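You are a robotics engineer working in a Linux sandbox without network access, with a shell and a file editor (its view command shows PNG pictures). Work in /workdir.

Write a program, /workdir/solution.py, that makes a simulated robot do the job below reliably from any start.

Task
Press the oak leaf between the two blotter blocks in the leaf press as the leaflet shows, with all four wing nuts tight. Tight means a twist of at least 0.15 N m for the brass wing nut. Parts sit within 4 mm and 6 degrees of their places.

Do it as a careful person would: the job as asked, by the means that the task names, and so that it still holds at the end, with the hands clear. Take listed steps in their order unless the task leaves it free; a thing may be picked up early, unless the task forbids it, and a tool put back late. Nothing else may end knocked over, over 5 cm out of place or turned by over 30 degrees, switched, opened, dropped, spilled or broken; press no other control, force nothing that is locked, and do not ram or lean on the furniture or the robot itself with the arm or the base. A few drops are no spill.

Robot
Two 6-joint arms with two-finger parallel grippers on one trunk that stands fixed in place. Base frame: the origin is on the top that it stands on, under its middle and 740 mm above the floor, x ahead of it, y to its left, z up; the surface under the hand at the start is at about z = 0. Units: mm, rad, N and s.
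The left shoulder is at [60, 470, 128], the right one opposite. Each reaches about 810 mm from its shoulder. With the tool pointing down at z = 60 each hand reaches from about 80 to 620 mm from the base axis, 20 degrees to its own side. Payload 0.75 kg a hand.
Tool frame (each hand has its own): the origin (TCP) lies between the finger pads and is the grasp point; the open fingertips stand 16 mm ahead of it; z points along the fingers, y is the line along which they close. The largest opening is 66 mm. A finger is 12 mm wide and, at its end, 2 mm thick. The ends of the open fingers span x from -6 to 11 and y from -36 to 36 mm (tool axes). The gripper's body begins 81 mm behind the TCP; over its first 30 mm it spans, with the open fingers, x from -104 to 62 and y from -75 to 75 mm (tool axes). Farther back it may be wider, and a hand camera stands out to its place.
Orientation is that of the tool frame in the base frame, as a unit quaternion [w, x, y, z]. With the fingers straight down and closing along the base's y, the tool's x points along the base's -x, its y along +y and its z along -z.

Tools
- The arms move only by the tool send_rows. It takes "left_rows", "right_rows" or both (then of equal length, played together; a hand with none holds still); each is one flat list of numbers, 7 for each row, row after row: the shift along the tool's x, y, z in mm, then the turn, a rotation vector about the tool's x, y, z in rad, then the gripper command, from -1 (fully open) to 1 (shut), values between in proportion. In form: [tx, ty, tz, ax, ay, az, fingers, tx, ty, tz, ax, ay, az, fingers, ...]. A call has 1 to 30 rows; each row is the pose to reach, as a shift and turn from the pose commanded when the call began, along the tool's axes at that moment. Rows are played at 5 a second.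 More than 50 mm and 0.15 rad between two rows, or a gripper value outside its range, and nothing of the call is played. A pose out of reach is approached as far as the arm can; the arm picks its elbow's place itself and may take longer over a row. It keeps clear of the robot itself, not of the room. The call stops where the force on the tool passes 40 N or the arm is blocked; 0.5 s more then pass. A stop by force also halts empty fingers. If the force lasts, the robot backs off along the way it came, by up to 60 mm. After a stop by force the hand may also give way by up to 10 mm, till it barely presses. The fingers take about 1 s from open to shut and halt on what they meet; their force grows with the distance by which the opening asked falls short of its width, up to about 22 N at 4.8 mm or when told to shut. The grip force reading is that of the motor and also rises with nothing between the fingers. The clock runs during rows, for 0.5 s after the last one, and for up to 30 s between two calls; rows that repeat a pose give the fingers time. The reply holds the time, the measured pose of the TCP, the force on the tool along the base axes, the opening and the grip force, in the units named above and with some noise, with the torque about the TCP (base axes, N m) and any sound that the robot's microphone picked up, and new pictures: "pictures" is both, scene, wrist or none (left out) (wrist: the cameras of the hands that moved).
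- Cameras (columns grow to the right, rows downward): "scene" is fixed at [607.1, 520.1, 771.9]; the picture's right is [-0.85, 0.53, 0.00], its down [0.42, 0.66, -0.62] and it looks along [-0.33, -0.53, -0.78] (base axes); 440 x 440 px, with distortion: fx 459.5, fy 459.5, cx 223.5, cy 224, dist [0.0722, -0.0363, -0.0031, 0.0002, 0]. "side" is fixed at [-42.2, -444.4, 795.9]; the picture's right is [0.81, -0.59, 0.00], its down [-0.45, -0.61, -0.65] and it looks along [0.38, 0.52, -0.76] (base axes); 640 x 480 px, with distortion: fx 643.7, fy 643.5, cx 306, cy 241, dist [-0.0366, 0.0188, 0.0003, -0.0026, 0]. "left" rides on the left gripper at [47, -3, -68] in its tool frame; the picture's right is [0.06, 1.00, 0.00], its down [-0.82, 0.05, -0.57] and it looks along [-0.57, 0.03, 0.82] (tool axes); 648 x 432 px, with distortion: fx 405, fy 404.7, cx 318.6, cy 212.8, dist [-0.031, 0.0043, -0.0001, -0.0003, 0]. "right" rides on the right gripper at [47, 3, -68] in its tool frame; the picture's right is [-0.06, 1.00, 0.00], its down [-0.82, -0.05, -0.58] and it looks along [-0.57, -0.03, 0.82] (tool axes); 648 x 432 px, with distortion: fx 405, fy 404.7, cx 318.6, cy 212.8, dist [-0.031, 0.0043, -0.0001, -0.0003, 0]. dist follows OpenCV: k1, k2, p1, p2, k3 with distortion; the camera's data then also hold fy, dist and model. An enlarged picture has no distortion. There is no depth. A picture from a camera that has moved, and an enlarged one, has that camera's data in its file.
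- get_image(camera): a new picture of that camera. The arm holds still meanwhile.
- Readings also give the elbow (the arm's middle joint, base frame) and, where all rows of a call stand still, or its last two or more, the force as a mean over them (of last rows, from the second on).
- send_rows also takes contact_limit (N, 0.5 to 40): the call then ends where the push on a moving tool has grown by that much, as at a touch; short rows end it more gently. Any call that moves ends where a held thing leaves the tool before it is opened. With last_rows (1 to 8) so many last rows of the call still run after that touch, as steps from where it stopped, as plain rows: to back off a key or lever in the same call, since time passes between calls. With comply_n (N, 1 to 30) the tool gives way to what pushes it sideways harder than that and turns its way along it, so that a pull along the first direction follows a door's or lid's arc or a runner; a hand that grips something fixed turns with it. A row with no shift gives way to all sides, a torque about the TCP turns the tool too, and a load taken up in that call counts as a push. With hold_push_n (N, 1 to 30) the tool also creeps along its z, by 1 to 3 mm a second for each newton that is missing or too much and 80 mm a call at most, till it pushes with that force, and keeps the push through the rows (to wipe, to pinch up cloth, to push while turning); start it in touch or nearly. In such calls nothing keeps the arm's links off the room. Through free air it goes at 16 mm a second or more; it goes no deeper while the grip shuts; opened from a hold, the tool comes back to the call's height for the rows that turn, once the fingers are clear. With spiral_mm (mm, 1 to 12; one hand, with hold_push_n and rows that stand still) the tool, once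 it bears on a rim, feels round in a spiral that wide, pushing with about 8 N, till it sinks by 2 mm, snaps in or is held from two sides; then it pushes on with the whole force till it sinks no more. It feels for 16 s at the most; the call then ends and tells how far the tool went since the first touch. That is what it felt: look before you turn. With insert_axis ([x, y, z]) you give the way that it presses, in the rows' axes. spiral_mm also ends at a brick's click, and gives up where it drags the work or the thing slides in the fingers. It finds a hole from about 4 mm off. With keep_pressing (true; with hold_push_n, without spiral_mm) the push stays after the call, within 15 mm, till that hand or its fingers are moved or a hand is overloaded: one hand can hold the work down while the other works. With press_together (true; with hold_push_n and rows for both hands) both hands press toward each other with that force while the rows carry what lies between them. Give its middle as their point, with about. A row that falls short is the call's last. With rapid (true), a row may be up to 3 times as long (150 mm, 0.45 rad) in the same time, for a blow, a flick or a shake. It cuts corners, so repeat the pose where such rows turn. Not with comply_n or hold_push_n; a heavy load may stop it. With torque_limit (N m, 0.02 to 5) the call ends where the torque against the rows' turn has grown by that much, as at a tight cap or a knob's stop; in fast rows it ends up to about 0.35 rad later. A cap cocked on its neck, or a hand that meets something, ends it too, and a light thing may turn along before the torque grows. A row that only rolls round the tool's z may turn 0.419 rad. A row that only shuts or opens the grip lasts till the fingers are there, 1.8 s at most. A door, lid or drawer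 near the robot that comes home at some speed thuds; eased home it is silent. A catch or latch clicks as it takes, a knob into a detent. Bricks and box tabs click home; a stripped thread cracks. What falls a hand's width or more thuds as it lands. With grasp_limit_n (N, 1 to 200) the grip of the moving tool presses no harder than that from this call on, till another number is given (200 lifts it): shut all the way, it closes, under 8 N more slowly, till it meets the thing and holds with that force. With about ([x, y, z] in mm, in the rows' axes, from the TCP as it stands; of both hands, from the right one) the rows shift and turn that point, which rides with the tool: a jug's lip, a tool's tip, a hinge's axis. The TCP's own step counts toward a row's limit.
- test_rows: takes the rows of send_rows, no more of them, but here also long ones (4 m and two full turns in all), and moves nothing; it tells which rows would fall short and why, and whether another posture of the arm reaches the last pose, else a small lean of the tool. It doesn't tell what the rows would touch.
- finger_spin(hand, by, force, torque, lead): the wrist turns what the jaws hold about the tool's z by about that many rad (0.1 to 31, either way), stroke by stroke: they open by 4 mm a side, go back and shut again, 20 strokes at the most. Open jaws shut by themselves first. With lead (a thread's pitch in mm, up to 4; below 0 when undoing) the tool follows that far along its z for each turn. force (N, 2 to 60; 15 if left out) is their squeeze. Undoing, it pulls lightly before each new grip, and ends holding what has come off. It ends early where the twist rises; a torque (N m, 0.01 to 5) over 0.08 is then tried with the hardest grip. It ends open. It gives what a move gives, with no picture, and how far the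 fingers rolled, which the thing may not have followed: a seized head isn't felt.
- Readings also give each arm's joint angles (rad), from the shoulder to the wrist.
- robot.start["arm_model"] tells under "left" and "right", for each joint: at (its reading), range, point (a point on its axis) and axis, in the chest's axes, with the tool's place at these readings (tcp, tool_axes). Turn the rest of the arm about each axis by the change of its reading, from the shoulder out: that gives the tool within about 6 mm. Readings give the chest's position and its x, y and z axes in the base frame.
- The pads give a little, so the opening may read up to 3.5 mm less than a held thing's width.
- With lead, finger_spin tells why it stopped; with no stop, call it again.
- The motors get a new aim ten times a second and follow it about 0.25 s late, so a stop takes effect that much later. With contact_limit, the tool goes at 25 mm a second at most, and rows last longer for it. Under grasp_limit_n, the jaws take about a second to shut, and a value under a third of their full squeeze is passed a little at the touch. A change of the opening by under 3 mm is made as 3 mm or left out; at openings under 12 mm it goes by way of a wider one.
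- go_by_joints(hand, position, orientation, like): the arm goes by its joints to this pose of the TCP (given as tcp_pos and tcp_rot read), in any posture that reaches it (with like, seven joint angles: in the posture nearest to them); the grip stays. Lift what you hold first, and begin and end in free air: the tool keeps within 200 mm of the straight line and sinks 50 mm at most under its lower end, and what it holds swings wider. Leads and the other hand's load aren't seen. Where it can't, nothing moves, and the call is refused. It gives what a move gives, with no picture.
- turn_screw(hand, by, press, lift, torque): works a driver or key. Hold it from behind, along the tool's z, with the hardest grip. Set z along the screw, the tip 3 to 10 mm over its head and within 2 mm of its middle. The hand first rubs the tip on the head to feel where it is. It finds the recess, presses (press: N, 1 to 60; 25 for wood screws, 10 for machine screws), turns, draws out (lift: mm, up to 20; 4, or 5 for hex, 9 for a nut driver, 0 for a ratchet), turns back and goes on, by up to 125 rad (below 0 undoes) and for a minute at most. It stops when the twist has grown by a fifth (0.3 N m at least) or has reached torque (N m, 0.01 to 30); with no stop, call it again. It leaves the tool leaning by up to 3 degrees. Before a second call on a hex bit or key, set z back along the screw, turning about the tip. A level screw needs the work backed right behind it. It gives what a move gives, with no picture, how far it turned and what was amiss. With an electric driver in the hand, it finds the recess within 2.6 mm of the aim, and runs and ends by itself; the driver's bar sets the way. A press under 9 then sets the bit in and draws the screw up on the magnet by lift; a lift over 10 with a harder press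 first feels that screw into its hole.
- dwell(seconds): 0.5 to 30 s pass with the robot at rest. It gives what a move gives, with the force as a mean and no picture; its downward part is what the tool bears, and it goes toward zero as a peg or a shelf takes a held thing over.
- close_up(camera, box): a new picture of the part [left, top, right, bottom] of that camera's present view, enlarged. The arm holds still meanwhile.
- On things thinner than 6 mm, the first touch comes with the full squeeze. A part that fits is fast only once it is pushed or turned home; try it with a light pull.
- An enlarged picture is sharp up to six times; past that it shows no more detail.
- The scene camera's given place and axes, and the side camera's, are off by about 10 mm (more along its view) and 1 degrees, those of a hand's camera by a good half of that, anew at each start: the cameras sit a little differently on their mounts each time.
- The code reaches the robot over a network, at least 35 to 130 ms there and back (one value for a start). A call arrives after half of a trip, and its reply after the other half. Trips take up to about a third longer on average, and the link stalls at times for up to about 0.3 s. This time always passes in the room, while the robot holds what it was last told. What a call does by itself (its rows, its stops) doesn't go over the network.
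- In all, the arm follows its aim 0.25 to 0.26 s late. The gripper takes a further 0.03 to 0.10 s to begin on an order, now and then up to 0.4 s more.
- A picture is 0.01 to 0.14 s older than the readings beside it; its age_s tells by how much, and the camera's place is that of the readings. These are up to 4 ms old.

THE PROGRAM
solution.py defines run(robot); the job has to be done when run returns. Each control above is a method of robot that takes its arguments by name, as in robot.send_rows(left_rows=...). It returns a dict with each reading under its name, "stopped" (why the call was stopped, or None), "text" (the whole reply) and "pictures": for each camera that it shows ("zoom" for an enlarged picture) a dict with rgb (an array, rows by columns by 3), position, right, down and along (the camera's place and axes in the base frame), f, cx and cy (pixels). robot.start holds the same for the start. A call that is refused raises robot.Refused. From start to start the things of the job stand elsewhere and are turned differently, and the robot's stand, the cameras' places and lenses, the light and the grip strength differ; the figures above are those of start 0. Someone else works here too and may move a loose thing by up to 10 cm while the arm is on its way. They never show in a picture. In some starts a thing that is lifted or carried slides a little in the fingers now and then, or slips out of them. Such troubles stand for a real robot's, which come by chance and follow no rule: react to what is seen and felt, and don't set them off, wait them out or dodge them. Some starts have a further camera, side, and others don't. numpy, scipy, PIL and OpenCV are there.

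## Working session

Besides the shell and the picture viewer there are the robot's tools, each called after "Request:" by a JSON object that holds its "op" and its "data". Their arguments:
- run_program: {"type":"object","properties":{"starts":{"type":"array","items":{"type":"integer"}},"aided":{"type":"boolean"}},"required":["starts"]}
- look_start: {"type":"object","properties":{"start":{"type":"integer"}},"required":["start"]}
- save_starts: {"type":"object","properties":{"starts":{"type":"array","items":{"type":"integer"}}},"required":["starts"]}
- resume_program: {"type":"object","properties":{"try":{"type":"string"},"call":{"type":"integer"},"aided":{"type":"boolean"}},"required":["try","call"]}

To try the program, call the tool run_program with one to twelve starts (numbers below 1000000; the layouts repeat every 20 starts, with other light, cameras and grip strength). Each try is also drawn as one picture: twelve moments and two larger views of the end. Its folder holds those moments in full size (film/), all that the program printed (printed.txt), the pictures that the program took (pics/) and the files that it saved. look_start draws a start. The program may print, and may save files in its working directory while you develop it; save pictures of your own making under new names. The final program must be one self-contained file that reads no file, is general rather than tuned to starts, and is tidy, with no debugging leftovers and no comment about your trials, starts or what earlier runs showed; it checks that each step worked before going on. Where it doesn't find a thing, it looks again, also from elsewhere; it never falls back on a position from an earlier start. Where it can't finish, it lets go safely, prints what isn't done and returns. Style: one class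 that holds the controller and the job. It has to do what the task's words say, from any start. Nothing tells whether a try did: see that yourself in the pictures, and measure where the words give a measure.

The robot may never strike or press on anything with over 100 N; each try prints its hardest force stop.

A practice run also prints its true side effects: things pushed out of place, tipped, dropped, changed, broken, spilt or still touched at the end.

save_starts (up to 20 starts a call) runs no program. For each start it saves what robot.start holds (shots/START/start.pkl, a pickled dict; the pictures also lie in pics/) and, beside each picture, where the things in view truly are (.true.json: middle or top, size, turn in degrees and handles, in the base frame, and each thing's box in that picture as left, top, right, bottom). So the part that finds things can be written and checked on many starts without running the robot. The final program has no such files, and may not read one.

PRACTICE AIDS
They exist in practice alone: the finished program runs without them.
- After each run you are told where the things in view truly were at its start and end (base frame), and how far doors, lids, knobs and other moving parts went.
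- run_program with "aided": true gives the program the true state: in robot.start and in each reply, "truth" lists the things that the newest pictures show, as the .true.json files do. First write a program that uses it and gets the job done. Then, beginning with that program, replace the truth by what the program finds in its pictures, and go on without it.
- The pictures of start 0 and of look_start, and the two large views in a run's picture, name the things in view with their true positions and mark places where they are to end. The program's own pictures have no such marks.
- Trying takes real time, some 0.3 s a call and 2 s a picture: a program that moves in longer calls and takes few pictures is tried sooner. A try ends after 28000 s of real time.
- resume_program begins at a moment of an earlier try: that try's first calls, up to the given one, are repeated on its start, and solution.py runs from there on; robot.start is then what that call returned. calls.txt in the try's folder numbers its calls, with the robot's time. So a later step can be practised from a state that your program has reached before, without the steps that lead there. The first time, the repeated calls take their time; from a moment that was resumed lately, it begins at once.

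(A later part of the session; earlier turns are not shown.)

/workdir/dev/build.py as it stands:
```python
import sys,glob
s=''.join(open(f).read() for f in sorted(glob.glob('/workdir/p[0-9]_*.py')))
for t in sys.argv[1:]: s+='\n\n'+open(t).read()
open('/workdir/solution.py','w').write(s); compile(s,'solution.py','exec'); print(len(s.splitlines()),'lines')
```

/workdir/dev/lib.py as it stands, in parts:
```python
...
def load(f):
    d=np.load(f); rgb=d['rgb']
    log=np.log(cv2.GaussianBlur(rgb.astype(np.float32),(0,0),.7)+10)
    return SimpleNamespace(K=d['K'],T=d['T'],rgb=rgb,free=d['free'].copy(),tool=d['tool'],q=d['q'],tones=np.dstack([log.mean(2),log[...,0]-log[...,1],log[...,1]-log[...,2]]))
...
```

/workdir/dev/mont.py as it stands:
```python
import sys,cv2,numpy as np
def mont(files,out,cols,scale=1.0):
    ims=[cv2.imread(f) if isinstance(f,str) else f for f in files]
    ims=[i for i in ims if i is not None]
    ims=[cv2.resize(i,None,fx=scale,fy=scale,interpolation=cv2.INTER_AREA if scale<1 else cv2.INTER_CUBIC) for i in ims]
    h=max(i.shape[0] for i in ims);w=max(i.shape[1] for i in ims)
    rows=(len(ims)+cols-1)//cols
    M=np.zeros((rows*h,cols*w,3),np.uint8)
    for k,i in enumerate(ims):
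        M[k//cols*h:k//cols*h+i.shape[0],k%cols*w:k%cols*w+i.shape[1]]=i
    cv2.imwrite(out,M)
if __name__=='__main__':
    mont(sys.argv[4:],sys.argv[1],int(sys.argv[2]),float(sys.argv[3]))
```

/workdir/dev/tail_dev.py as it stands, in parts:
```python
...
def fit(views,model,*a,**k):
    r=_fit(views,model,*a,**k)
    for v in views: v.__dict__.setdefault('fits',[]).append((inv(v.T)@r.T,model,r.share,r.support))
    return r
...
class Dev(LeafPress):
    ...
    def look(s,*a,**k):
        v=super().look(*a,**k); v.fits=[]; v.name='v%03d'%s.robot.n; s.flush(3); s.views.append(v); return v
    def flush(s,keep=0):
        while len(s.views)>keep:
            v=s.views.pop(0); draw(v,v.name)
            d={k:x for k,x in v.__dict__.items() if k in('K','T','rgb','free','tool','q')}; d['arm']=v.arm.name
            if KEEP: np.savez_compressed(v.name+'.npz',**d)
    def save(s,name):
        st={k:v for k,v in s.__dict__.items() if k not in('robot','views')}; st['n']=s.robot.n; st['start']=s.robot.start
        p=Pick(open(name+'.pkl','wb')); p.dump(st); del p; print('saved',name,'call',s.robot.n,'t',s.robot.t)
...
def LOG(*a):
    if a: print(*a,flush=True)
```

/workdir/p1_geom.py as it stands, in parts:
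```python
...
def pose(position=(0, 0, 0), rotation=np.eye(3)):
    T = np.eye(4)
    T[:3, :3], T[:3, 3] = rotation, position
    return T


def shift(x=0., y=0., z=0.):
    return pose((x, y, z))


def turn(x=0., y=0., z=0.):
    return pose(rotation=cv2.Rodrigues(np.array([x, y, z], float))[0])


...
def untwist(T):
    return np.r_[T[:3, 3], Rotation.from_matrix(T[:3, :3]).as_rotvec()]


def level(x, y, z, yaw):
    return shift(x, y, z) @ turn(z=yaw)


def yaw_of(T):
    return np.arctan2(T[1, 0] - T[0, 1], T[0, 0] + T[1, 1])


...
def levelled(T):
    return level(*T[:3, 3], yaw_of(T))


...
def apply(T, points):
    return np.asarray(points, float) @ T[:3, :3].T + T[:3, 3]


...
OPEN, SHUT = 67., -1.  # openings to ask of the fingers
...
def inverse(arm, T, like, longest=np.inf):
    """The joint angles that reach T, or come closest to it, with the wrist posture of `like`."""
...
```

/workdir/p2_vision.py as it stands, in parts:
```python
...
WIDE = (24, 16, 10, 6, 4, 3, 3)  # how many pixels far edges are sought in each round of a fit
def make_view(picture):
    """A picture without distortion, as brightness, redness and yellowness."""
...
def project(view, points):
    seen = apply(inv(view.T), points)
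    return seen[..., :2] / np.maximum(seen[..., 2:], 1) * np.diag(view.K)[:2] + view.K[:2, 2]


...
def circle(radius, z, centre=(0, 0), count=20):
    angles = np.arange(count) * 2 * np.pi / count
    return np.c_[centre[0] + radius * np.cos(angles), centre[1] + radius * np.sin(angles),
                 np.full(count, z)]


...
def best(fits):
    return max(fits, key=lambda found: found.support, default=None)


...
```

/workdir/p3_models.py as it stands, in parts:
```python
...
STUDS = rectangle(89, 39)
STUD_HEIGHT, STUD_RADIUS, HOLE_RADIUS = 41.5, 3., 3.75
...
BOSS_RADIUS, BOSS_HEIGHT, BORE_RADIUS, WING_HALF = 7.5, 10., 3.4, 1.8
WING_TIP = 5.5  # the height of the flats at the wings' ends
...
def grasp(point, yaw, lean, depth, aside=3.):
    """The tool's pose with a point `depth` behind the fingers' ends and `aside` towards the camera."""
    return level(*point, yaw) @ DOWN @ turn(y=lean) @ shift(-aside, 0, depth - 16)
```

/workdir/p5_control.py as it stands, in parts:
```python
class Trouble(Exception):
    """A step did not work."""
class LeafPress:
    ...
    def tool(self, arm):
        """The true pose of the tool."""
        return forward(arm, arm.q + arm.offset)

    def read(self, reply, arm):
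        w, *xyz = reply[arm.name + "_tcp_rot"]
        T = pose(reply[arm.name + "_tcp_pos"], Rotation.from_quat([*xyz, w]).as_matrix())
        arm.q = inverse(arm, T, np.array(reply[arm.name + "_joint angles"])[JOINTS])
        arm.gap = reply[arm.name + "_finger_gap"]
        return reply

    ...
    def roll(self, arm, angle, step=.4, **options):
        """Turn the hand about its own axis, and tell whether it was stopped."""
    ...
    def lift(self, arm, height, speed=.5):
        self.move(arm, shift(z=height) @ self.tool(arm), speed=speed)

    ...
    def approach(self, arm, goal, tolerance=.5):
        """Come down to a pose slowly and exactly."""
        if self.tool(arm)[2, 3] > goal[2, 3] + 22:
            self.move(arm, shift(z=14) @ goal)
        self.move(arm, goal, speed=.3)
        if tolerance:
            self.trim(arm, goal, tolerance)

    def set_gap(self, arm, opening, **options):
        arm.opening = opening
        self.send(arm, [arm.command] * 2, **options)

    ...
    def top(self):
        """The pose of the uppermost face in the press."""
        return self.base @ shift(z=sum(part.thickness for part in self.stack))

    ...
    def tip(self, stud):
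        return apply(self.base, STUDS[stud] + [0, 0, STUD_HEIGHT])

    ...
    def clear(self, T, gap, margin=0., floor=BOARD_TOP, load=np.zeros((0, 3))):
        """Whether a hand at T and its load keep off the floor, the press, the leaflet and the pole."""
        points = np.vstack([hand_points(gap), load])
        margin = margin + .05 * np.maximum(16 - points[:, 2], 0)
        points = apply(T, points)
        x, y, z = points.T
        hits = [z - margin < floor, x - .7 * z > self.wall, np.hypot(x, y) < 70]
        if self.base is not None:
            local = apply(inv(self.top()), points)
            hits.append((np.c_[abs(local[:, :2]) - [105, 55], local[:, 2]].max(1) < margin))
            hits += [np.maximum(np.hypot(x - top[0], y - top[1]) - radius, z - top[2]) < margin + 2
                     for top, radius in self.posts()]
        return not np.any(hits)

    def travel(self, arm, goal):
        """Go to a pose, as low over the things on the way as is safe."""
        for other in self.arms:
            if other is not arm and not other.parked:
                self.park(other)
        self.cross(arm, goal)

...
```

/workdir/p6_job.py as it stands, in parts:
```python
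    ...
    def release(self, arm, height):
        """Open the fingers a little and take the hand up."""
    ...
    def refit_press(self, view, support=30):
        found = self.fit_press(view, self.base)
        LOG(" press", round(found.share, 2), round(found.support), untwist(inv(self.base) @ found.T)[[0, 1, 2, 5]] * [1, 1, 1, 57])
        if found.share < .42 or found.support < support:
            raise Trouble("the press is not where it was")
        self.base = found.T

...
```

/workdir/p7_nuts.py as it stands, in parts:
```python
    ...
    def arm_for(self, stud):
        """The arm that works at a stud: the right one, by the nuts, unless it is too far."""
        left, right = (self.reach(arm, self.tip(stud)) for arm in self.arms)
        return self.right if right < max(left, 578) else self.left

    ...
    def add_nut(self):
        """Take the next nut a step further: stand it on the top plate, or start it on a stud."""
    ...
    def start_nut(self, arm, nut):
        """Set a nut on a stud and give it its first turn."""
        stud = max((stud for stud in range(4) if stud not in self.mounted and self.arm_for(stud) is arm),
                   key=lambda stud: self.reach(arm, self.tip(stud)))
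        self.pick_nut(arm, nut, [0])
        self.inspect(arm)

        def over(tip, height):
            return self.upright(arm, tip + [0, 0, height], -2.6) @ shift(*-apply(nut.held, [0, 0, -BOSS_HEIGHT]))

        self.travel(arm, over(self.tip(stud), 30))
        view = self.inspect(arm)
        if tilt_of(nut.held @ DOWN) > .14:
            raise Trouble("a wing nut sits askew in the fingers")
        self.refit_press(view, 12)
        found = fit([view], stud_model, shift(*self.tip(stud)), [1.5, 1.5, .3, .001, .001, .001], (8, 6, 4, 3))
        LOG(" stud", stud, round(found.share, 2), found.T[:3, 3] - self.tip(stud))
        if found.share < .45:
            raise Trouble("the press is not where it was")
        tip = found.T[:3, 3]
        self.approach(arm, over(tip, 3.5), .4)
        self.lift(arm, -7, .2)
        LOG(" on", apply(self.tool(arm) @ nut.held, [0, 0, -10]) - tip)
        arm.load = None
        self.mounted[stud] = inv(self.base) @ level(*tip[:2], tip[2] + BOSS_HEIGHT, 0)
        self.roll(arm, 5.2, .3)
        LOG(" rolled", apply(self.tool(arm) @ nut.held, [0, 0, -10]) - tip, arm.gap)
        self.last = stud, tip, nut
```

```bash
cd /workdir && ls runs | tail -8 && ls runs/035_start4 | head -30 && cat runs/035_start4/printed.txt && python3 -c "
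import json
d=json.load(open('shots/4/pics/000_scene.true.json'))
for t in (d if isinstance(d,list) else d.get('things',d)): print(t)
"; cat dev/tx.py; cat dev/lib.py
```

```text
028_start4
029_start4
030_start4
031_start4
032_start4
033_start4
034_start4
035_start4
calls.txt
film
film.png
pics
printed.txt
seated.pkl
solution.py
texts.txt
v228.jpg
v228.npz
v230.jpg
v230.npz
v234.jpg
v234.npz
v239.jpg
v239.npz
v244.jpg
v244.npz
v249.jpg
v249.npz
v257.jpg
v257.npz
v262.jpg
v262.npz
v267.jpg
v267.npz
v275.jpg
v275.npz
v280.jpg
v280.npz
  see 0.91 [-1.46  0.6  -1.84 15.87  0.57] 0 in tool [1.52 0.54 2.92]
  see 0.92 [  -0.88   -1.84   -1.81 -163.64    1.01] 1 in tool [ 1.01 -1.09  0.6 ]
  see 0.96 [  -0.79   -1.75   -2.06 -163.95    1.1 ] 0 in tool [0.26 0.24 9.17]
turn t 370.4 [-1.31 -0.38  9.38] q5 1.59 34.8 24.7 [-0.9, -2.0, -0.6] 0.02 None
  see 0.96 [   0.05   -1.52   -2.24 -106.92    0.91] 1 in tool [ 1.59 -1.02  8.99]
turn t 378.9 [-1.01  0.97  9.09] q5 1.59 34.8 25.1 [-1.6, -6.0, -0.7] 0.0 None
  see 0.95 [  -0.47   -2.43   -2.71 -106.65    0.84] 1 in tool [0.78 0.39 9.95]
turn t 387.0 [-1.18  0.06  9.65] q5 1.59 34.8 25.4 [-2.8, -8.2, -0.6] 0.03 None
  see 0.95 [  -0.27   -2.49   -3.28 -106.      0.81] 1 in tool [ 0.92  0.98 10.9 ]
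turn t 397.5 [-1.95  0.27 10.03] q5 1.57 34.8 25.4 [-1.7, -5.1, -1.1] 0.03 None
  see 0.97 [  -0.28   -2.43   -3.57 -105.03    0.85] 1 in tool [ 0.18  0.23 11.33]
turn t 405.7 [-2.01 -0.06 11.22] q5 1.57 34.8 24.8 [-0.3, 0.2, -0.8] 0.02 None
  see 0.97 [  -0.35   -2.48   -4.13 -104.48    0.84] 2 in tool [ 0.19  0.3  11.98]
turn t 413.4 [-1.89  0.39 11.5 ] q5 1.56 34.8 24.3 [0.0, 0.9, 0.0] 0.07 None
  see 0.98 [  -0.29   -2.7    -4.78 -103.75    0.97] 3 in tool [ 1.08  0.4  11.62]
turn t 424.3 [-1.7   0.01  9.5 ] q5 1.53 34.8 24.8 [0.4, 3.1, 0.0] 0.03 None
  see 0.98 [  -0.17   -2.65   -4.97 -102.93    0.99] 1 in tool [1.43 0.1  9.8 ]
turn t 432.9 [-1.09  0.14  9.6 ] q5 1.53 34.8 24.9 [-2.5, -9.2, -0.7] 0.02 None
  see 0.97 [  -0.35   -2.71   -5.64 -102.38    0.97] 2 in tool [ 0.55  0.15 10.57]
turn t 441.0 [-1.75 -0.2  10.35] q5 1.53 34.8 24.5 [0.9, 1.5, -0.3] 0.03 None
  see 0.96 [  -0.37   -2.31   -6.05 -101.63    0.91] 2 in tool [ 0.93 -0.15 10.88]
turn t 452.3 [-1.72  0.38  6.88] q5 1.48 35.1 20.0 [-1.0, -2.6, 0.0] 0.03 None
  see 0.95 [  -0.19   -2.52   -6.58 -100.95    0.98] 1 in tool [1.02 0.38 8.12]
turn t 460.2 [-1.57 -0.37  7.79] q5 1.48 34.8 24.2 [-0.2, 0.1, -0.4] 0.03 None
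  see 0.99 [  -0.03   -2.43   -6.95 -100.2     1.05] 2 in tool [0.85 0.55 9.16]
turn t 467.9 [-2.04  0.01  7.67] q5 1.49 34.8 24.8 [-1.5, -3.5, -0.2] 0.05 None
  see 0.98 [ -0.27  -2.12  -7.46 -99.62   0.92] 2 in tool [1.19 0.25 8.7 ]
turn t 478.6 [-2.06  0.88  8.83] q5 1.46 34.8 25.0 [-0.2, 1.5, -0.1] 0.02 None
  see 0.97 [ -0.22  -3.06  -8.17 -98.95   1.05] 1 in tool [1.16 1.29 9.38]
turn t 486.6 [-1.2   0.41  8.63] q5 1.45 34.8 24.7 [-2.9, -12.3, -0.8] 0.06 None
  see 0.96 [ -0.26  -3.7   -8.61 -97.95   0.94] 2 in tool [ 1.02  1.96 11.41]
turn t 494.3 [-1.94 -1.81 11.13] q5 1.46 34.8 25.0 [0.7, 3.6, -1.2] 0.03 None
saved seated call 318 t 494.3
{'name': 'leaf press base', 'centre': [297.0, 29.0, 40.0], 'size': [210.0, 110.0, 62.0], 'yaw': 25.0, 'tilt': 0, 'foot_top_z': [9.0, 72.0], 'box': [170, 212, 271, 321]}
{'name': 'blotter block', 'centre': [210.0, 220.0, 26.0], 'size': [148.0, 56.0, 9.0], 'yaw': -90.0, 'tilt': 0, 'foot_top_z': [21.0, 30.0], 'box': [278, 282, 349, 362]}
{'name': 'blotter block', 'centre': [390.0, 220.0, 26.0], 'size': [148.0, 56.0, 9.0], 'yaw': -90.0, 'tilt': 0, 'foot_top_z': [21.0, 30.0], 'box': [198, 326, 267, 416]}
{'name': 'orange oak leaf', 'centre': [300.0, 225.0, 22.0], 'size': [135.0, 52.0, 2.0], 'yaw': -90.0, 'tilt': 0, 'foot_top_z': [21.0, 23.0], 'box': [251, 315, 296, 379]}
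{'name': 'press top plate', 'centre': [230.0, -255.0, 43.0], 'size': [210.0, 110.0, 47.0], 'yaw': -90.0, 'tilt': 0, 'foot_top_z': [19.0, 66.0], 'box': [147, 122, 220, 202]}
{'name': 'brass wing nut', 'centre': [335.0, -215.0, 20.0], 'size': [36.0, 14.0, 21.0], 'yaw': -90.0, 'tilt': 0, 'foot_top_z': [9.0, 30.0], 'box': [151, 182, 159, 196]}
{'name': 'brass wing nut', 'centre': [405.0, -215.0, 20.0], 'size': [36.0, 14.0, 21.0], 'yaw': -90.0, 'tilt': 0, 'foot_top_z': [9.0, 30.0], 'box': [122, 195, 131, 208]}
{'name': 'brass wing nut', 'centre': [335.0, -295.0, 20.0], 'size': [36.0, 14.0, 21.0], 'yaw': -90.0, 'tilt': 0, 'foot_top_z': [9.0, 30.0], 'box': [136, 160, 144, 173]}
{'name': 'brass wing nut', 'centre': [405.0, -295.0, 20.0], 'size': [36.0, 14.0, 21.0], 'yaw': -90.0, 'tilt': 0, 'foot_top_z': [9.0, 30.0], 'box': [109, 171, 117, 184]}
{'name': 'press parts board', 'centre': [305.0, -15.0, 11.0], 'size': [720.0, 280.0, 21.0], 'yaw': -90.0, 'tilt': 0, 'foot_top_z': [0.0, 21.0], 'box': [85, 141, 372, 448]}
{'name': 'leaf press leaflet', 'centre': [561.0, 4.0, 133.0], 'size': [420.0, 193.0, 265.0], 'yaw': -89.0, 'tilt': 0, 'foot_top_z': [0.0, 265.0], 'box': [-2, 181, 195, 449]}
import sys,re
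run,a,b,arm=sys.argv[1],int(sys.argv[2]),int(sys.argv[3]),sys.argv[4]
for t in open('/workdir/runs/%s/texts.txt'%run).read().split('## ')[1:]:
    n=int(t.split()[0])
    if a<=n<=b:
        L=t.strip().split('\n'); keep=[l.replace(arm+'_','').replace('finger_','').replace('wrist_','') for l in L[1:] if not re.match('(left|right)_',l) and 'joints allow' not in l or l.startswith(arm) and not any(k in l for k in ('tcp_rot','joint','mean'))]
        print(L[0][:70],'|',' '.join(keep)[:420])
import sys,pickle,json,glob,os; sys.path.insert(0,'/workdir/dev')
from mont import mont
exec(compile(''.join(open(f).read() for f in sorted(glob.glob('/workdir/p[0-9]_*.py'))),'/workdir/solution.py','exec'))
np.set_printoptions(precision=2,suppress=True,linewidth=180)
def quat(q): return Rotation.from_quat([q[1],q[2],q[3],q[0]]).as_matrix()
def draw(v,items,info=None,scale=1):
    im=cv2.resize(v.rgb[:,:,::-1].copy(),None,fx=scale,fy=scale,interpolation=cv2.INTER_CUBIC)
    for (T,model),col in zip(items,[(255,0,0),(0,0,255),(0,160,0),(255,0,255)]*9):
      for E,*_ in model(apply(inv(T),v.T[:3,3])):
        if len(E):
            for u in project(v,apply(T,E[:,:3])).clip(-999,9999): cv2.circle(im,tuple(np.round(((u+.5)*scale-.5)*16).astype(int)),12,col,-1,cv2.LINE_AA,4)
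    if info: cv2.putText(im,info,(5,20),0,.6,(0,0,255),2)
    return im
def load(f):
    d=np.load(f); rgb=d['rgb']
    log=np.log(cv2.GaussianBlur(rgb.astype(np.float32),(0,0),.7)+10)
    return SimpleNamespace(K=d['K'],T=d['T'],rgb=rgb,free=d['free'].copy(),tool=d['tool'],q=d['q'],tones=np.dstack([log.mean(2),log[...,0]-log[...,1],log[...,1]-log[...,2]]))
class Unpick(pickle.Unpickler):
    def persistent_load(s,n): return globals()[n]
def state(f): return Unpick(open('/workdir/runs/'+f+'.pkl','rb')).load()
def show(T): return np.r_[T[:3,3],np.degrees([yaw_of(T),tilt_of(T)])]

def LOG(*a): print(*a,flush=True)
```

```bash
cd /workdir && ls shots/6/pics && python3 dev/mont.py /tmp/m.png 2 1.3 shots/6/pics/000_scene.png shots/7/pics/000_scene.png && ls runs/035_start4/film | head -20
```

```text
000_left.json
000_left.png
000_left.true.json
000_right.json
000_right.png
000_right.true.json
000_scene.json
000_scene.png
000_scene.true.json
000_side.json
000_side.png
000_side.true.json
00_356s.png
01_375s.png
02_375s.png
03_397s.png
04_419s.png
05_419s.png
06_442s.png
07_442s.png
08_468s.png
09_494s.png
10_494s.png
11_494s.png
```

View /tmp/m.png

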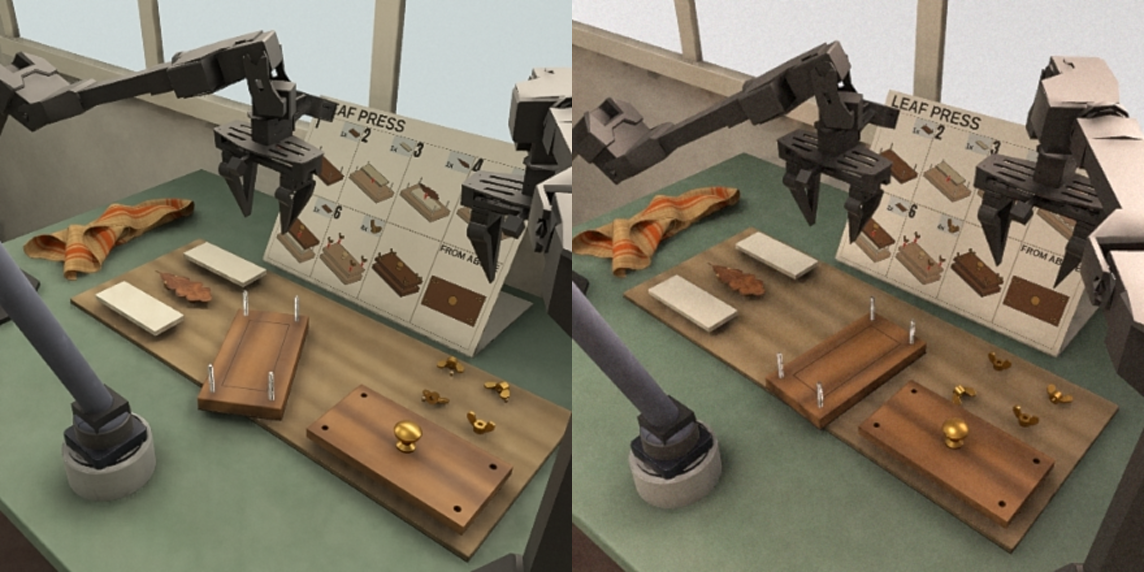

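```bash
cd /workdir && cat > /tmp/a.py <<'E'
exec(open('/workdir/dev/lib.py').read())
s=pickle.load(open('/workdir/shots/6/start.pkl','rb'))
ims=[]
for cam in ('scene','side'):
    v=make_view(s['pictures'][cam]); im=cv2.resize(v.rgb[:,:,::-1].copy(),None,fx=2,fy=2,interpolation=cv2.INTER_CUBIC)
    for z,r in ((0,50),(35,50),(80,35),(130,25),(180,25),(230,25),(280,25)):
        p=project(v,circle(r,z,count=40))*2
        cv2.polylines(im,[p.round().astype(np.int32)],True,(0,0,255),1)
    cv2.imwrite('/tmp/%s.png'%cam,im)
E
python3 /tmp/a.py && python3 dev/mont.py /tmp/m.png 2 .7 /tmp/scene.png /tmp/side.png
```

```text
(no output)
```

View /tmp/m.png

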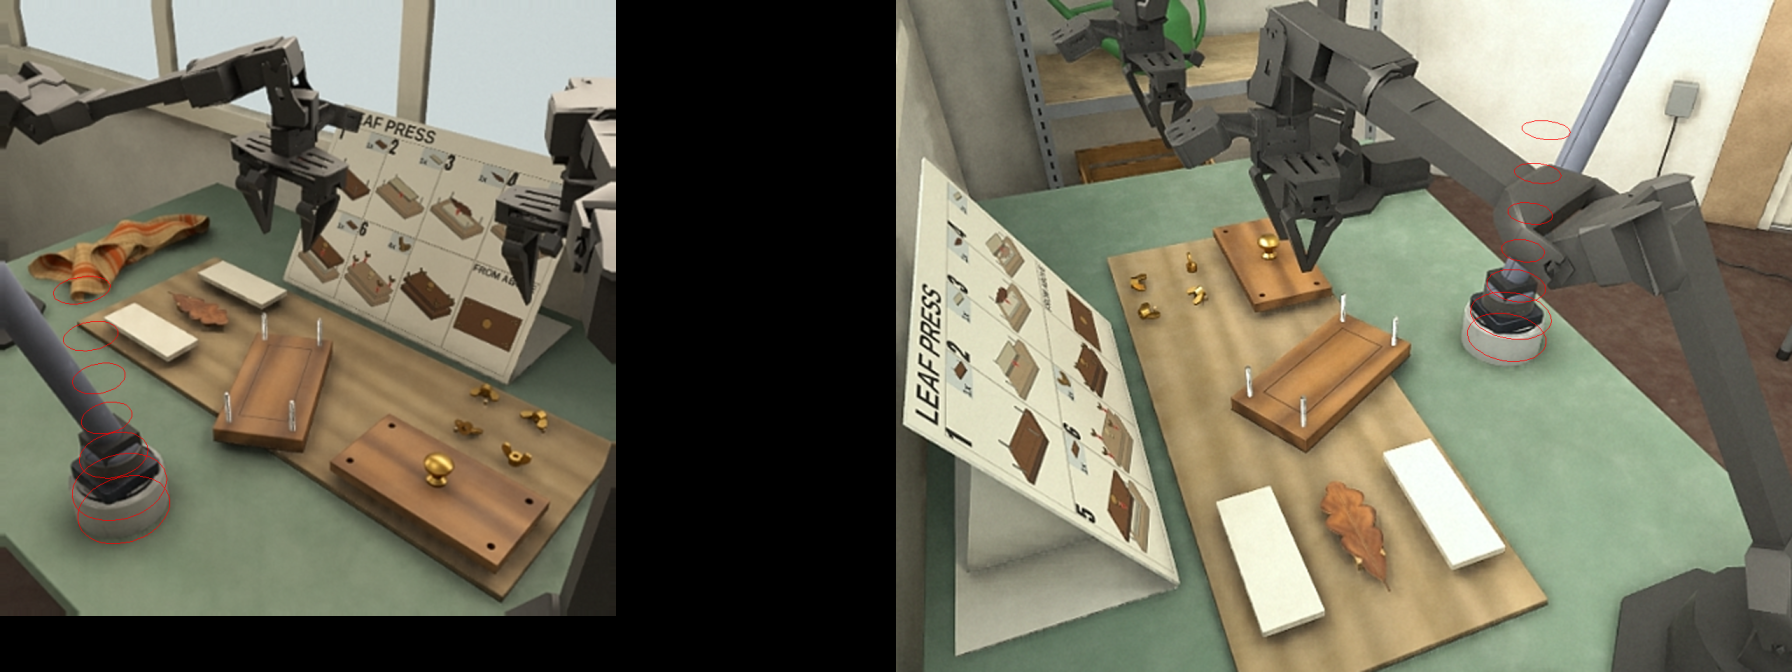

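```bash
cd /workdir && sed -i 's/p=project(v,circle(r,z,count=40))\*2/p=project(v,circle(r,z,(-.42*max(z-70,0),0),count=40))*2/' /tmp/a.py && python3 /tmp/a.py && python3 dev/mont.py /tmp/m.png 2 .6 /tmp/scene.png /tmp/side.png
```

```text
(no output)
```

View /tmp/m.png

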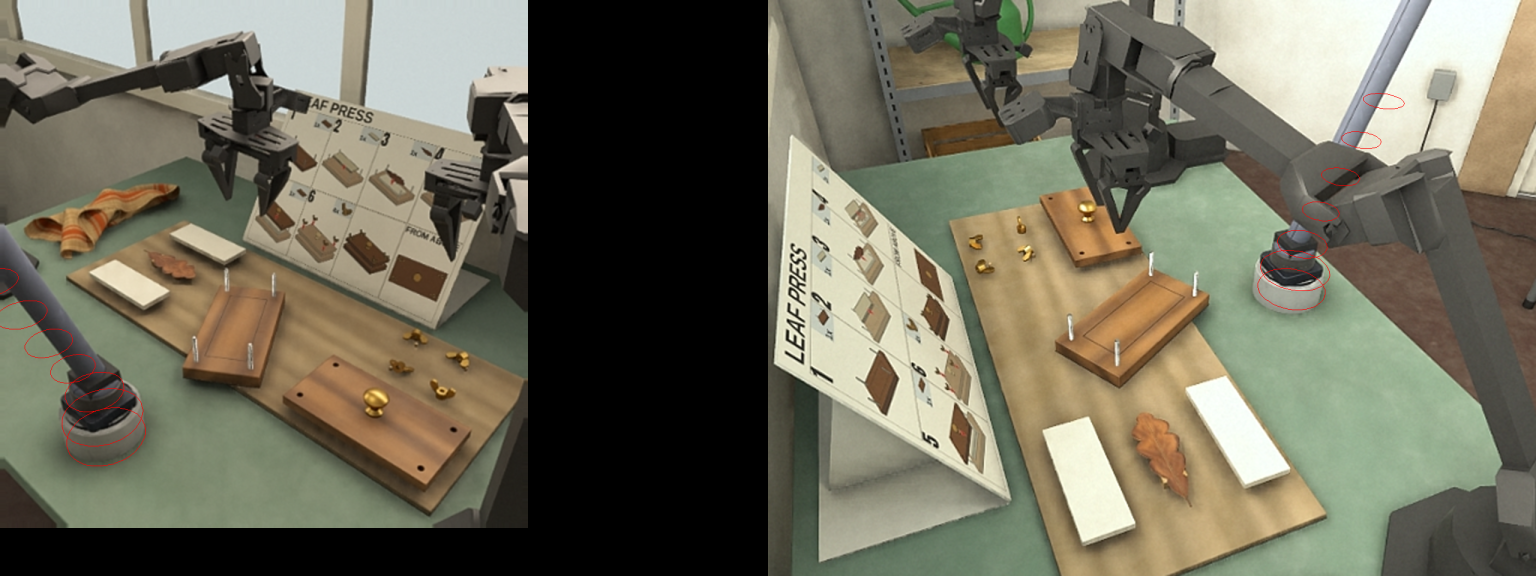

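```bash
cd /workdir
python3 - <<'E'
s=open('p5_control.py').read()
s=s.replace("np.hypot(x, y) < 70]","np.hypot(x + .25 * z - 10, y) < 60]")
open('p5_control.py','w').write(s)
s=open('p7_nuts.py').read()
i=s.index("        arm.load = None\n        self.mounted[stud]")
s=s[:i]+'''        arm.load = None
        self.roll(arm, 5.2, .3)
        LOG(" rolled", apply(self.tool(arm) @ nut.held, [0, 0, -10]) - tip, arm.gap)
        self.mounted[stud] = level(*STUDS[stud, :2], STUD_HEIGHT + BOSS_HEIGHT - 2,
                                   yaw_of(inv(self.base) @ self.tool(arm) @ nut.held))
        self.release(arm, 25)

    def clearance(self, stud):
        """How high the nut on a stud is above the top plate."""
        return (inv(self.top()) @ self.base @ self.mounted[stud])[2, 3] - BOSS_HEIGHT

    def sight_nut(self, view, stud, guess):
        """The pose of the nut on a stud."""
        found = best(fit([view], nut_model, guess, [3, 3, 3, .03, .03, .3], WIDE, shift(x, y) @ guess)
                     for x, y in ((0, 0), (3, 0), (-3, 0), (0, 3), (0, -3)))
        if found.share < .7:
            raise Trouble("a wing nut is not on its stud")
        T = levelled(found.T)
        self.mounted[stud] = level(*STUDS[stud, :2], T[2, 3] - self.base[2, 3], yaw_of(inv(self.base) @ T))
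        LOG("  see", round(found.share, 2), untwist(inv(guess) @ found.T) * [1, 1, 1, 57, 57, 57], "clear %.2f" % self.clearance(stud))
        return T

    def wing_grip(self, arm, T):
        """The tool's pose around the wing tips of an upright nut, with room to turn it."""
        grips = [grasp(apply(T, (0, 0, WING_TIP)), yaw_of(T) + yaw, 0, 7, .5) for yaw in (np.pi / 2, -np.pi / 2)]
        return min(grips, key=lambda grip: abs(inverse(arm, grip, [0, 0, 0, 0, 1.5, 0])[5] + 1.2))

    def visit(self, stud):
        """Bring an open hand down around the nut on a stud, and tell the arm and the nut's pose."""
        arm = self.arm_for(stud)
        self.travel(arm, shift(z=25) @ self.wing_grip(arm, self.base @ self.mounted[stud]))
        self.set_gap(arm, OPEN)
        view = self.look(arm)
        self.refit_press(view, 12)
        T = self.sight_nut(view, stud, self.base @ self.mounted[stud])
        self.set_gap(arm, 48)
        self.approach(arm, self.wing_grip(arm, T), .6)
        return arm, self.sight_nut(self.look(arm), stud, T)

    def stroke(self, arm, stud, T, angle, step, torque):
        """Turn a nut on by at most this angle. Tell its new pose and whether the torque was reached."""
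        grip = self.wing_grip(arm, T)
        if norm(untwist(inv(self.tool(arm)) @ grip) / [1.3, 1.5, 1.7, .05, .05, .05]) > 1:
            LOG("  centre", untwist(inv(self.tool(arm)) @ grip) * [1, 1, 1, 57, 57, 57])
            self.approach(arm, grip, .6)
        self.set_gap(arm, 31)
        if not 33.5 < arm.gap < 37.5:
            raise Trouble("the fingers missed a wing nut")
        before = arm.q[5]
        stopped = self.roll(arm, min(angle, 1.8 - before), step, torque_limit=torque)
        LOG("  turn %.2f" % (arm.q[5] - before), arm.gap, stopped, self.robot.last[arm.name + "_wrist_torque"][2])
        T = T @ turn(z=before - arm.q[5])
        self.set_gap(arm, 48)
        self.roll(arm, inverse(arm, self.wing_grip(arm, T), arm.q)[5] - arm.q[5])
        return self.sight_nut(self.look(arm), stud, T), stopped

    def run_down(self, stud):
        """Turn a nut down until it is just above the top plate, which a single nut would tip."""
        arm, T = self.visit(stud)
        for _ in range(16):
            if self.clearance(stud) < .5:
                break
            T, stopped = self.stroke(arm, stud, T, 2 * np.pi * (self.clearance(stud) - .2), .3, .15)
        self.lift(arm, 30)
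'''
open('p7_nuts.py','w').write(s)
E
cat > dev/tail_a.py <<'E'
def run(robot):
    J=Dev.load(robot,'027_start4/closed')
    for a in J.arms: a.load=None
    try:
        while len(J.mounted)<4:
            old=set(J.mounted); J.add_nut()
            for s in set(J.mounted)-old: J.run_down(s); J.save('down%d'%len(J.mounted))
    except Trouble as e: print('TROUBLE',e,J.robot.n)
    finally: J.flush()
E
python3 dev/build.py dev/tail_dev.py dev/tail_a.py
```

```text
1409 lines
```

Request:
{"op": "resume_program", "data": {"try": "027_start4", "call": 196}}

```text
start 4: the program ran to its end; ended at 544 s after 148 calls; force stops 0; side effects: none; picture: runs/036_start4/film.png
truly, at the start (base frame, mm): leaf press base middle [297.0, 29.0, 40.0], turned 25.0 degrees; blotter block middle [210.0, 220.0, 26.0], turned -90.0 degrees; blotter block middle [390.0, 220.0, 26.0], turned -90.0 degrees; orange oak leaf middle [300.0, 225.0, 22.0], turned -90.0 degrees; press top plate middle [230.0, -255.0, 43.0], turned -90.0 degrees; brass wing nut middle [335.0, -215.0, 20.0], turned -90.0 degrees; brass wing nut middle [405.0, -215.0, 20.0], turned -90.0 degrees; brass wing nut middle [335.0, -295.0, 20.0], turned -90.0 degrees; brass wing nut middle [405.0, -295.0, 20.0], turned -90.0 degrees; press parts board middle [305.0, -15.0, 11.0], turned -90.0 degrees; leaf press leaflet middle [561.0, 4.0, 133.0], turned -89.0 degrees
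truly, at the end (base frame, mm): leaf press base middle [299.0, 26.0, 40.0], turned 27.0 degrees; press top plate middle [299.0, 25.0, 72.0], turned -153.0 degrees; brass wing nut middle [335.0, -215.0, 20.0], turned -90.0 degrees; brass wing nut middle [231.0, -25.0, 69.0], turned -179.0 degrees; brass wing nut middle [335.0, -295.0, 20.0], turned -90.0 degrees; brass wing nut middle [202.0, 21.0, 73.0], turned 63.0 degrees; press parts board middle [305.0, -15.0, 11.0], turned -90.0 degrees; striped runner middle [341.0, 479.0, 15.0], its own corners [[341.0, 455.0, 1.0], [194.0, 528.0, 25.0], [211.0, 397.0, 1.0], [498.0, 447.0, 1.0]], 25% lying open; leaf press leaflet middle [561.0, 4.0, 133.0], turned -89.0 degrees
  nut? 0.97 0.97 [ 399.14 -301.49   18.75   89.3     0.94]
  nut? 0.94 0.93 [ 399.93 -220.88   20.26   89.53    1.7 ]
  nut? 0.95 0.98 [ 329.5  -220.08   18.72   89.25    0.69]
  nut? 0.84 1.0 [ 328.66 -300.78   18.17   89.39    1.53]
nut [ 399.14 -301.49   18.75   89.3     0.  ] ['right']
  nut? 0.98 0.95 [ 398.02 -301.31   19.5    89.45    0.52]
 at [0.26 0.49 0.36]
 held wing nut 1.0 [ 0.5   0.67  0.27 -0.6  -0.29  0.07] 35.1
 held wing nut 0.99 [-0.   -0.14 -0.27 -0.31 -0.21  0.12] 35.1
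 press 0.59 33 [ 1.82  0.83 -1.23 -0.23]
 stud 1 0.95 [-0.29 -1.13  0.03]
 on [ 0.35 -0.28 -0.92]
 rolled [-1.02  0.19 -2.1 ] 35.4
 press 0.86 14 [-1.81 -1.17 -0.17  0.57]
  see 0.93 [ 0.22 -0.71  0.3   0.84  0.37 -0.43] clear 5.80
  see 0.96 [-0.04  0.11  0.02  0.9   0.11 -0.11] clear 5.82
  turn 2.35 35.1 None -0.01
  see 0.94 [-0.54  0.55 -0.24 -0.88  0.2  -0.14] clear 5.58
  centre [ 1.59  1.07  0.55 -0.05  0.33 -0.31]
  turn 3.14 34.8 None 0.0
  see 0.95 [-0.45 -0.27 -0.69  0.88  0.04  0.25] clear 4.90
  turn 3.14 34.8 None 0.03
  see 0.96 [ 0.22  0.05 -0.47 -0.83  0.15 -0.01] clear 4.42
  centre [ 0.77 -0.15  1.82  0.4  -0.03 -0.6 ]
  turn 3.16 34.8 None 0.01
  see 0.98 [-1.18 -0.58 -0.43  0.72 -0.05  0.28] clear 3.99
  turn 3.13 34.8 None 0.01
  see 0.97 [-0.4  -0.19 -0.61 -0.86  0.14 -0.12] clear 3.38
  turn 3.15 34.8 None 0.02
  see 0.98 [ 0.55  0.24 -0.34  0.75 -0.27 -0.19] clear 3.03
  turn 3.13 34.8 None 0.04
  see 0.97 [ 0.09  0.01 -0.61 -0.83 -0.07 -0.23] clear 2.43
  centre [ 0.51  0.52  2.    0.09 -0.25  0.33]
  turn 3.15 35.1 None 0.08
  see 0.97 [-0.84 -0.31 -0.42  0.83  0.01  0.16] clear 2.01
  centre [ 1.23  0.56 -1.4   0.03 -0.16 -0.87]
  turn 3.14 34.8 None 0.03
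  see 0.95 [ 0.58  0.34 -0.43 -0.83 -0.15 -0.09] clear 1.58
  turn 3.13 34.8 None 0.02
  see 0.95 [ 0.41  0.44 -0.44  0.97  0.03 -0.24] clear 1.13
  turn 3.15 34.8 None 0.03
  see 0.97 [ 0.12  0.29 -0.77 -0.84  0.08 -0.08] clear 0.36
saved down1 call 302 t 476.7
nut [ 399.93 -220.88   20.26   89.53    0.  ] ['right']
  nut? 0.98 0.94 [ 398.8  -220.9    19.42   89.57    0.7 ]
 at [ 0.01  0.38 -0.12]
 held wing nut 1.0 [ 0.48  0.16  0.61 -0.42 -0.35 -0.04] 35.1
 held wing nut 0.98 [-0.   -0.08 -0.15 -0.53 -0.01 -0.  ] 35.1
 press 0.78 31 [ 1.71 -0.27  4.38 -0.39]
 stud 2 0.85 [ 1.01 -1.51 -0.11]
 on [ 1.35  3.09 -3.68]
 rolled [-1.06  3.53 -6.87] 35.1
 press 0.69 80 [-2.13 -5.31 -3.    1.74]
TROUBLE a wing nut is not on its stud 344
```

```bash
cd /workdir && ls runs/036_start4/*.jpg | tail -8 && python3 dev/mont.py /tmp/m.png 2 1 $(ls runs/036_start4/*.jpg | tail -4); python3 dev/tx.py 036_start4 322 344 right
```

```text
runs/036_start4/v283.jpg
runs/036_start4/v291.jpg
runs/036_start4/v296.jpg
runs/036_start4/v301.jpg
runs/036_start4/v306.jpg
runs/036_start4/v320.jpg
runs/036_start4/v323.jpg
runs/036_start4/v344.jpg
322 send_rows {} [20]  | time: 510.9 tcp_pos: [223.0, -36.8, 124.5] force: [-3.7, -12.3, -2.9] torque: [0.35, 0.0, -0.07] gap: 35.1 force: 12.7
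323 get_image {'camera': 'right'} []  | taken
324 send_rows {} [4]  | time: 512.9 tcp_pos: [226.9, -39.6, 100.9] force: [1.1, 3.5, 3.7] torque: [-0.24, 0.22, -0.05] gap: 35.1 force: 12.9
325 send_rows {} [1]  | time: 513.7 tcp_pos: [226.6, -39.6, 100.5] force: [-0.9, -2.0, -1.7] torque: [-0.18, -0.03, -0.03] gap: 35.1 force: 13.2
326 send_rows {} [2]  | time: 514.7 tcp_pos: [226.6, -39.5, 100.6] force: [-0.8, -2.4, -1.6] torque: [-0.18, -0.01, -0.01] gap: 35.1 force: 13.2
327 send_rows {} [1]  | time: 515.4 tcp_pos: [227.1, -37.8, 100.9] force: [0.8, 1.7, 1.0] torque: [-0.33, 0.0, 0.0] gap: 35.1 force: 13.0
328 send_rows {} [2]  | time: 516.4 tcp_pos: [227.2, -37.7, 100.9] force: [-0.8, -2.0, -1.4] torque: [-0.23, 0.0, 0.02] gap: 35.1 force: 13.1
329 send_rows {} [1]  | time: 517.2 tcp_pos: [227.2, -37.6, 101.0] force: [-0.9, -1.2, -0.6] torque: [-0.21, 0.0, 0.05] gap: 35.1 force: 13.0
330 send_rows {} [2]  | time: 518.1 tcp_pos: [227.2, -37.5, 101.1] force: [-0.5, -2.2, -1.5] torque: [-0.19, -0.03, 0.02] gap: 35.1 force: 13.1
331 send_rows {} [1]  | time: 518.9 tcp_pos: [227.2, -37.5, 101.1] force: [0.1, 1.5, -0.2] torque: [-0.24, -0.01, 0.01] gap: 35.1 force: 12.9
332 send_rows {} [2]  | time: 519.9 tcp_pos: [227.2, -37.4, 101.2] force: [0.9, 2.1, 0.3] torque: [-0.23, 0.03, 0.0] gap: 35.1 force: 12.9
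333 send_rows {} [1]  | time: 520.7 tcp_pos: [227.2, -37.4, 101.2] force: [3.3, 7.3, 1.6] torque: [-0.32, 0.04, 0.03] gap: 35.1 force: 12.8
334 send_rows {} [2]  | time: 521.7 tcp_pos: [227.2, -37.5, 101.1] force: [3.8, 6.7, 1.3] torque: [-0.35, 0.03, 0.04] gap: 35.1 force: 12.9
335 send_rows {} [3]  | time: 522.9 tcp_pos: [228.3, -35.3, 97.1] force: [2.7, 4.2, 8.8] torque: [-0.31, 0.19, -0.03] gap: 35.4 force: 13.3
336 send_rows {} [18]  | time: 527.6 tcp_pos: [226.7, -35.2, 93.9] force: [-1.1, -0.7, 4.5] torque: [0.32, -0.12, 0.02] gap: 35.1 force: 16.3
337 send_rows {'grasp_limit_n': 200} [2]  | time: 528.7 tcp_pos: [226.0, -37.1, 92.5] force: [-0.1, -0.5, 2.1] torque: [0.3, -0.11, 0.01] gap: 38.9 force: 0.1
338 send_rows {'grasp_limit_n': 200} [2]  | time: 529.9 tcp_pos: [226.0, -37.3, 92.2] force: [0.0, -0.2, 1.3] torque: [0.15, 0.04, 0.01] gap: 46.1 force: 0.1
339 send_rows {} [3]  | time: 531.1 tcp_pos: [225.6, -37.9, 103.7] force: [0.0, 0.5, -6.1] torque: [0.23, -0.16, 0.02] gap: 46.1 force: 0.0
340 send_rows {} [2]  | time: 532.0 tcp_pos: [225.2, -38.3, 116.3] force: [1.0, 1.6, -6.7] torque: [0.27, -0.14, -0.04] gap: 46.1 force: 0.0
341 send_rows {} [30]  | time: 539.0 tcp_pos: [225.9, -35.9, 131.7] force: [1.1, 1.0, 1.2] torque: [-0.16, 0.18, -0.04] gap: 46.1 force: 0.1
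342 send_rows {} [14]  | time: 542.4 tcp_pos: [226.0, -34.9, 122.4] force: [0.4, 1.4, 5.8] torque: [-0.25, 0.18, -0.02] gap: 46.1 force: 0.0
343 send_rows {} [2]  | time: 543.7 tcp_pos: [225.8, -35.0, 121.9] force: [0.5, -0.9, 3.0] torque: [-0.09, 0.14, -0.01] gap: 66.1 force: 0.0
344 get_image {'camera': 'right'} []  | taken
```

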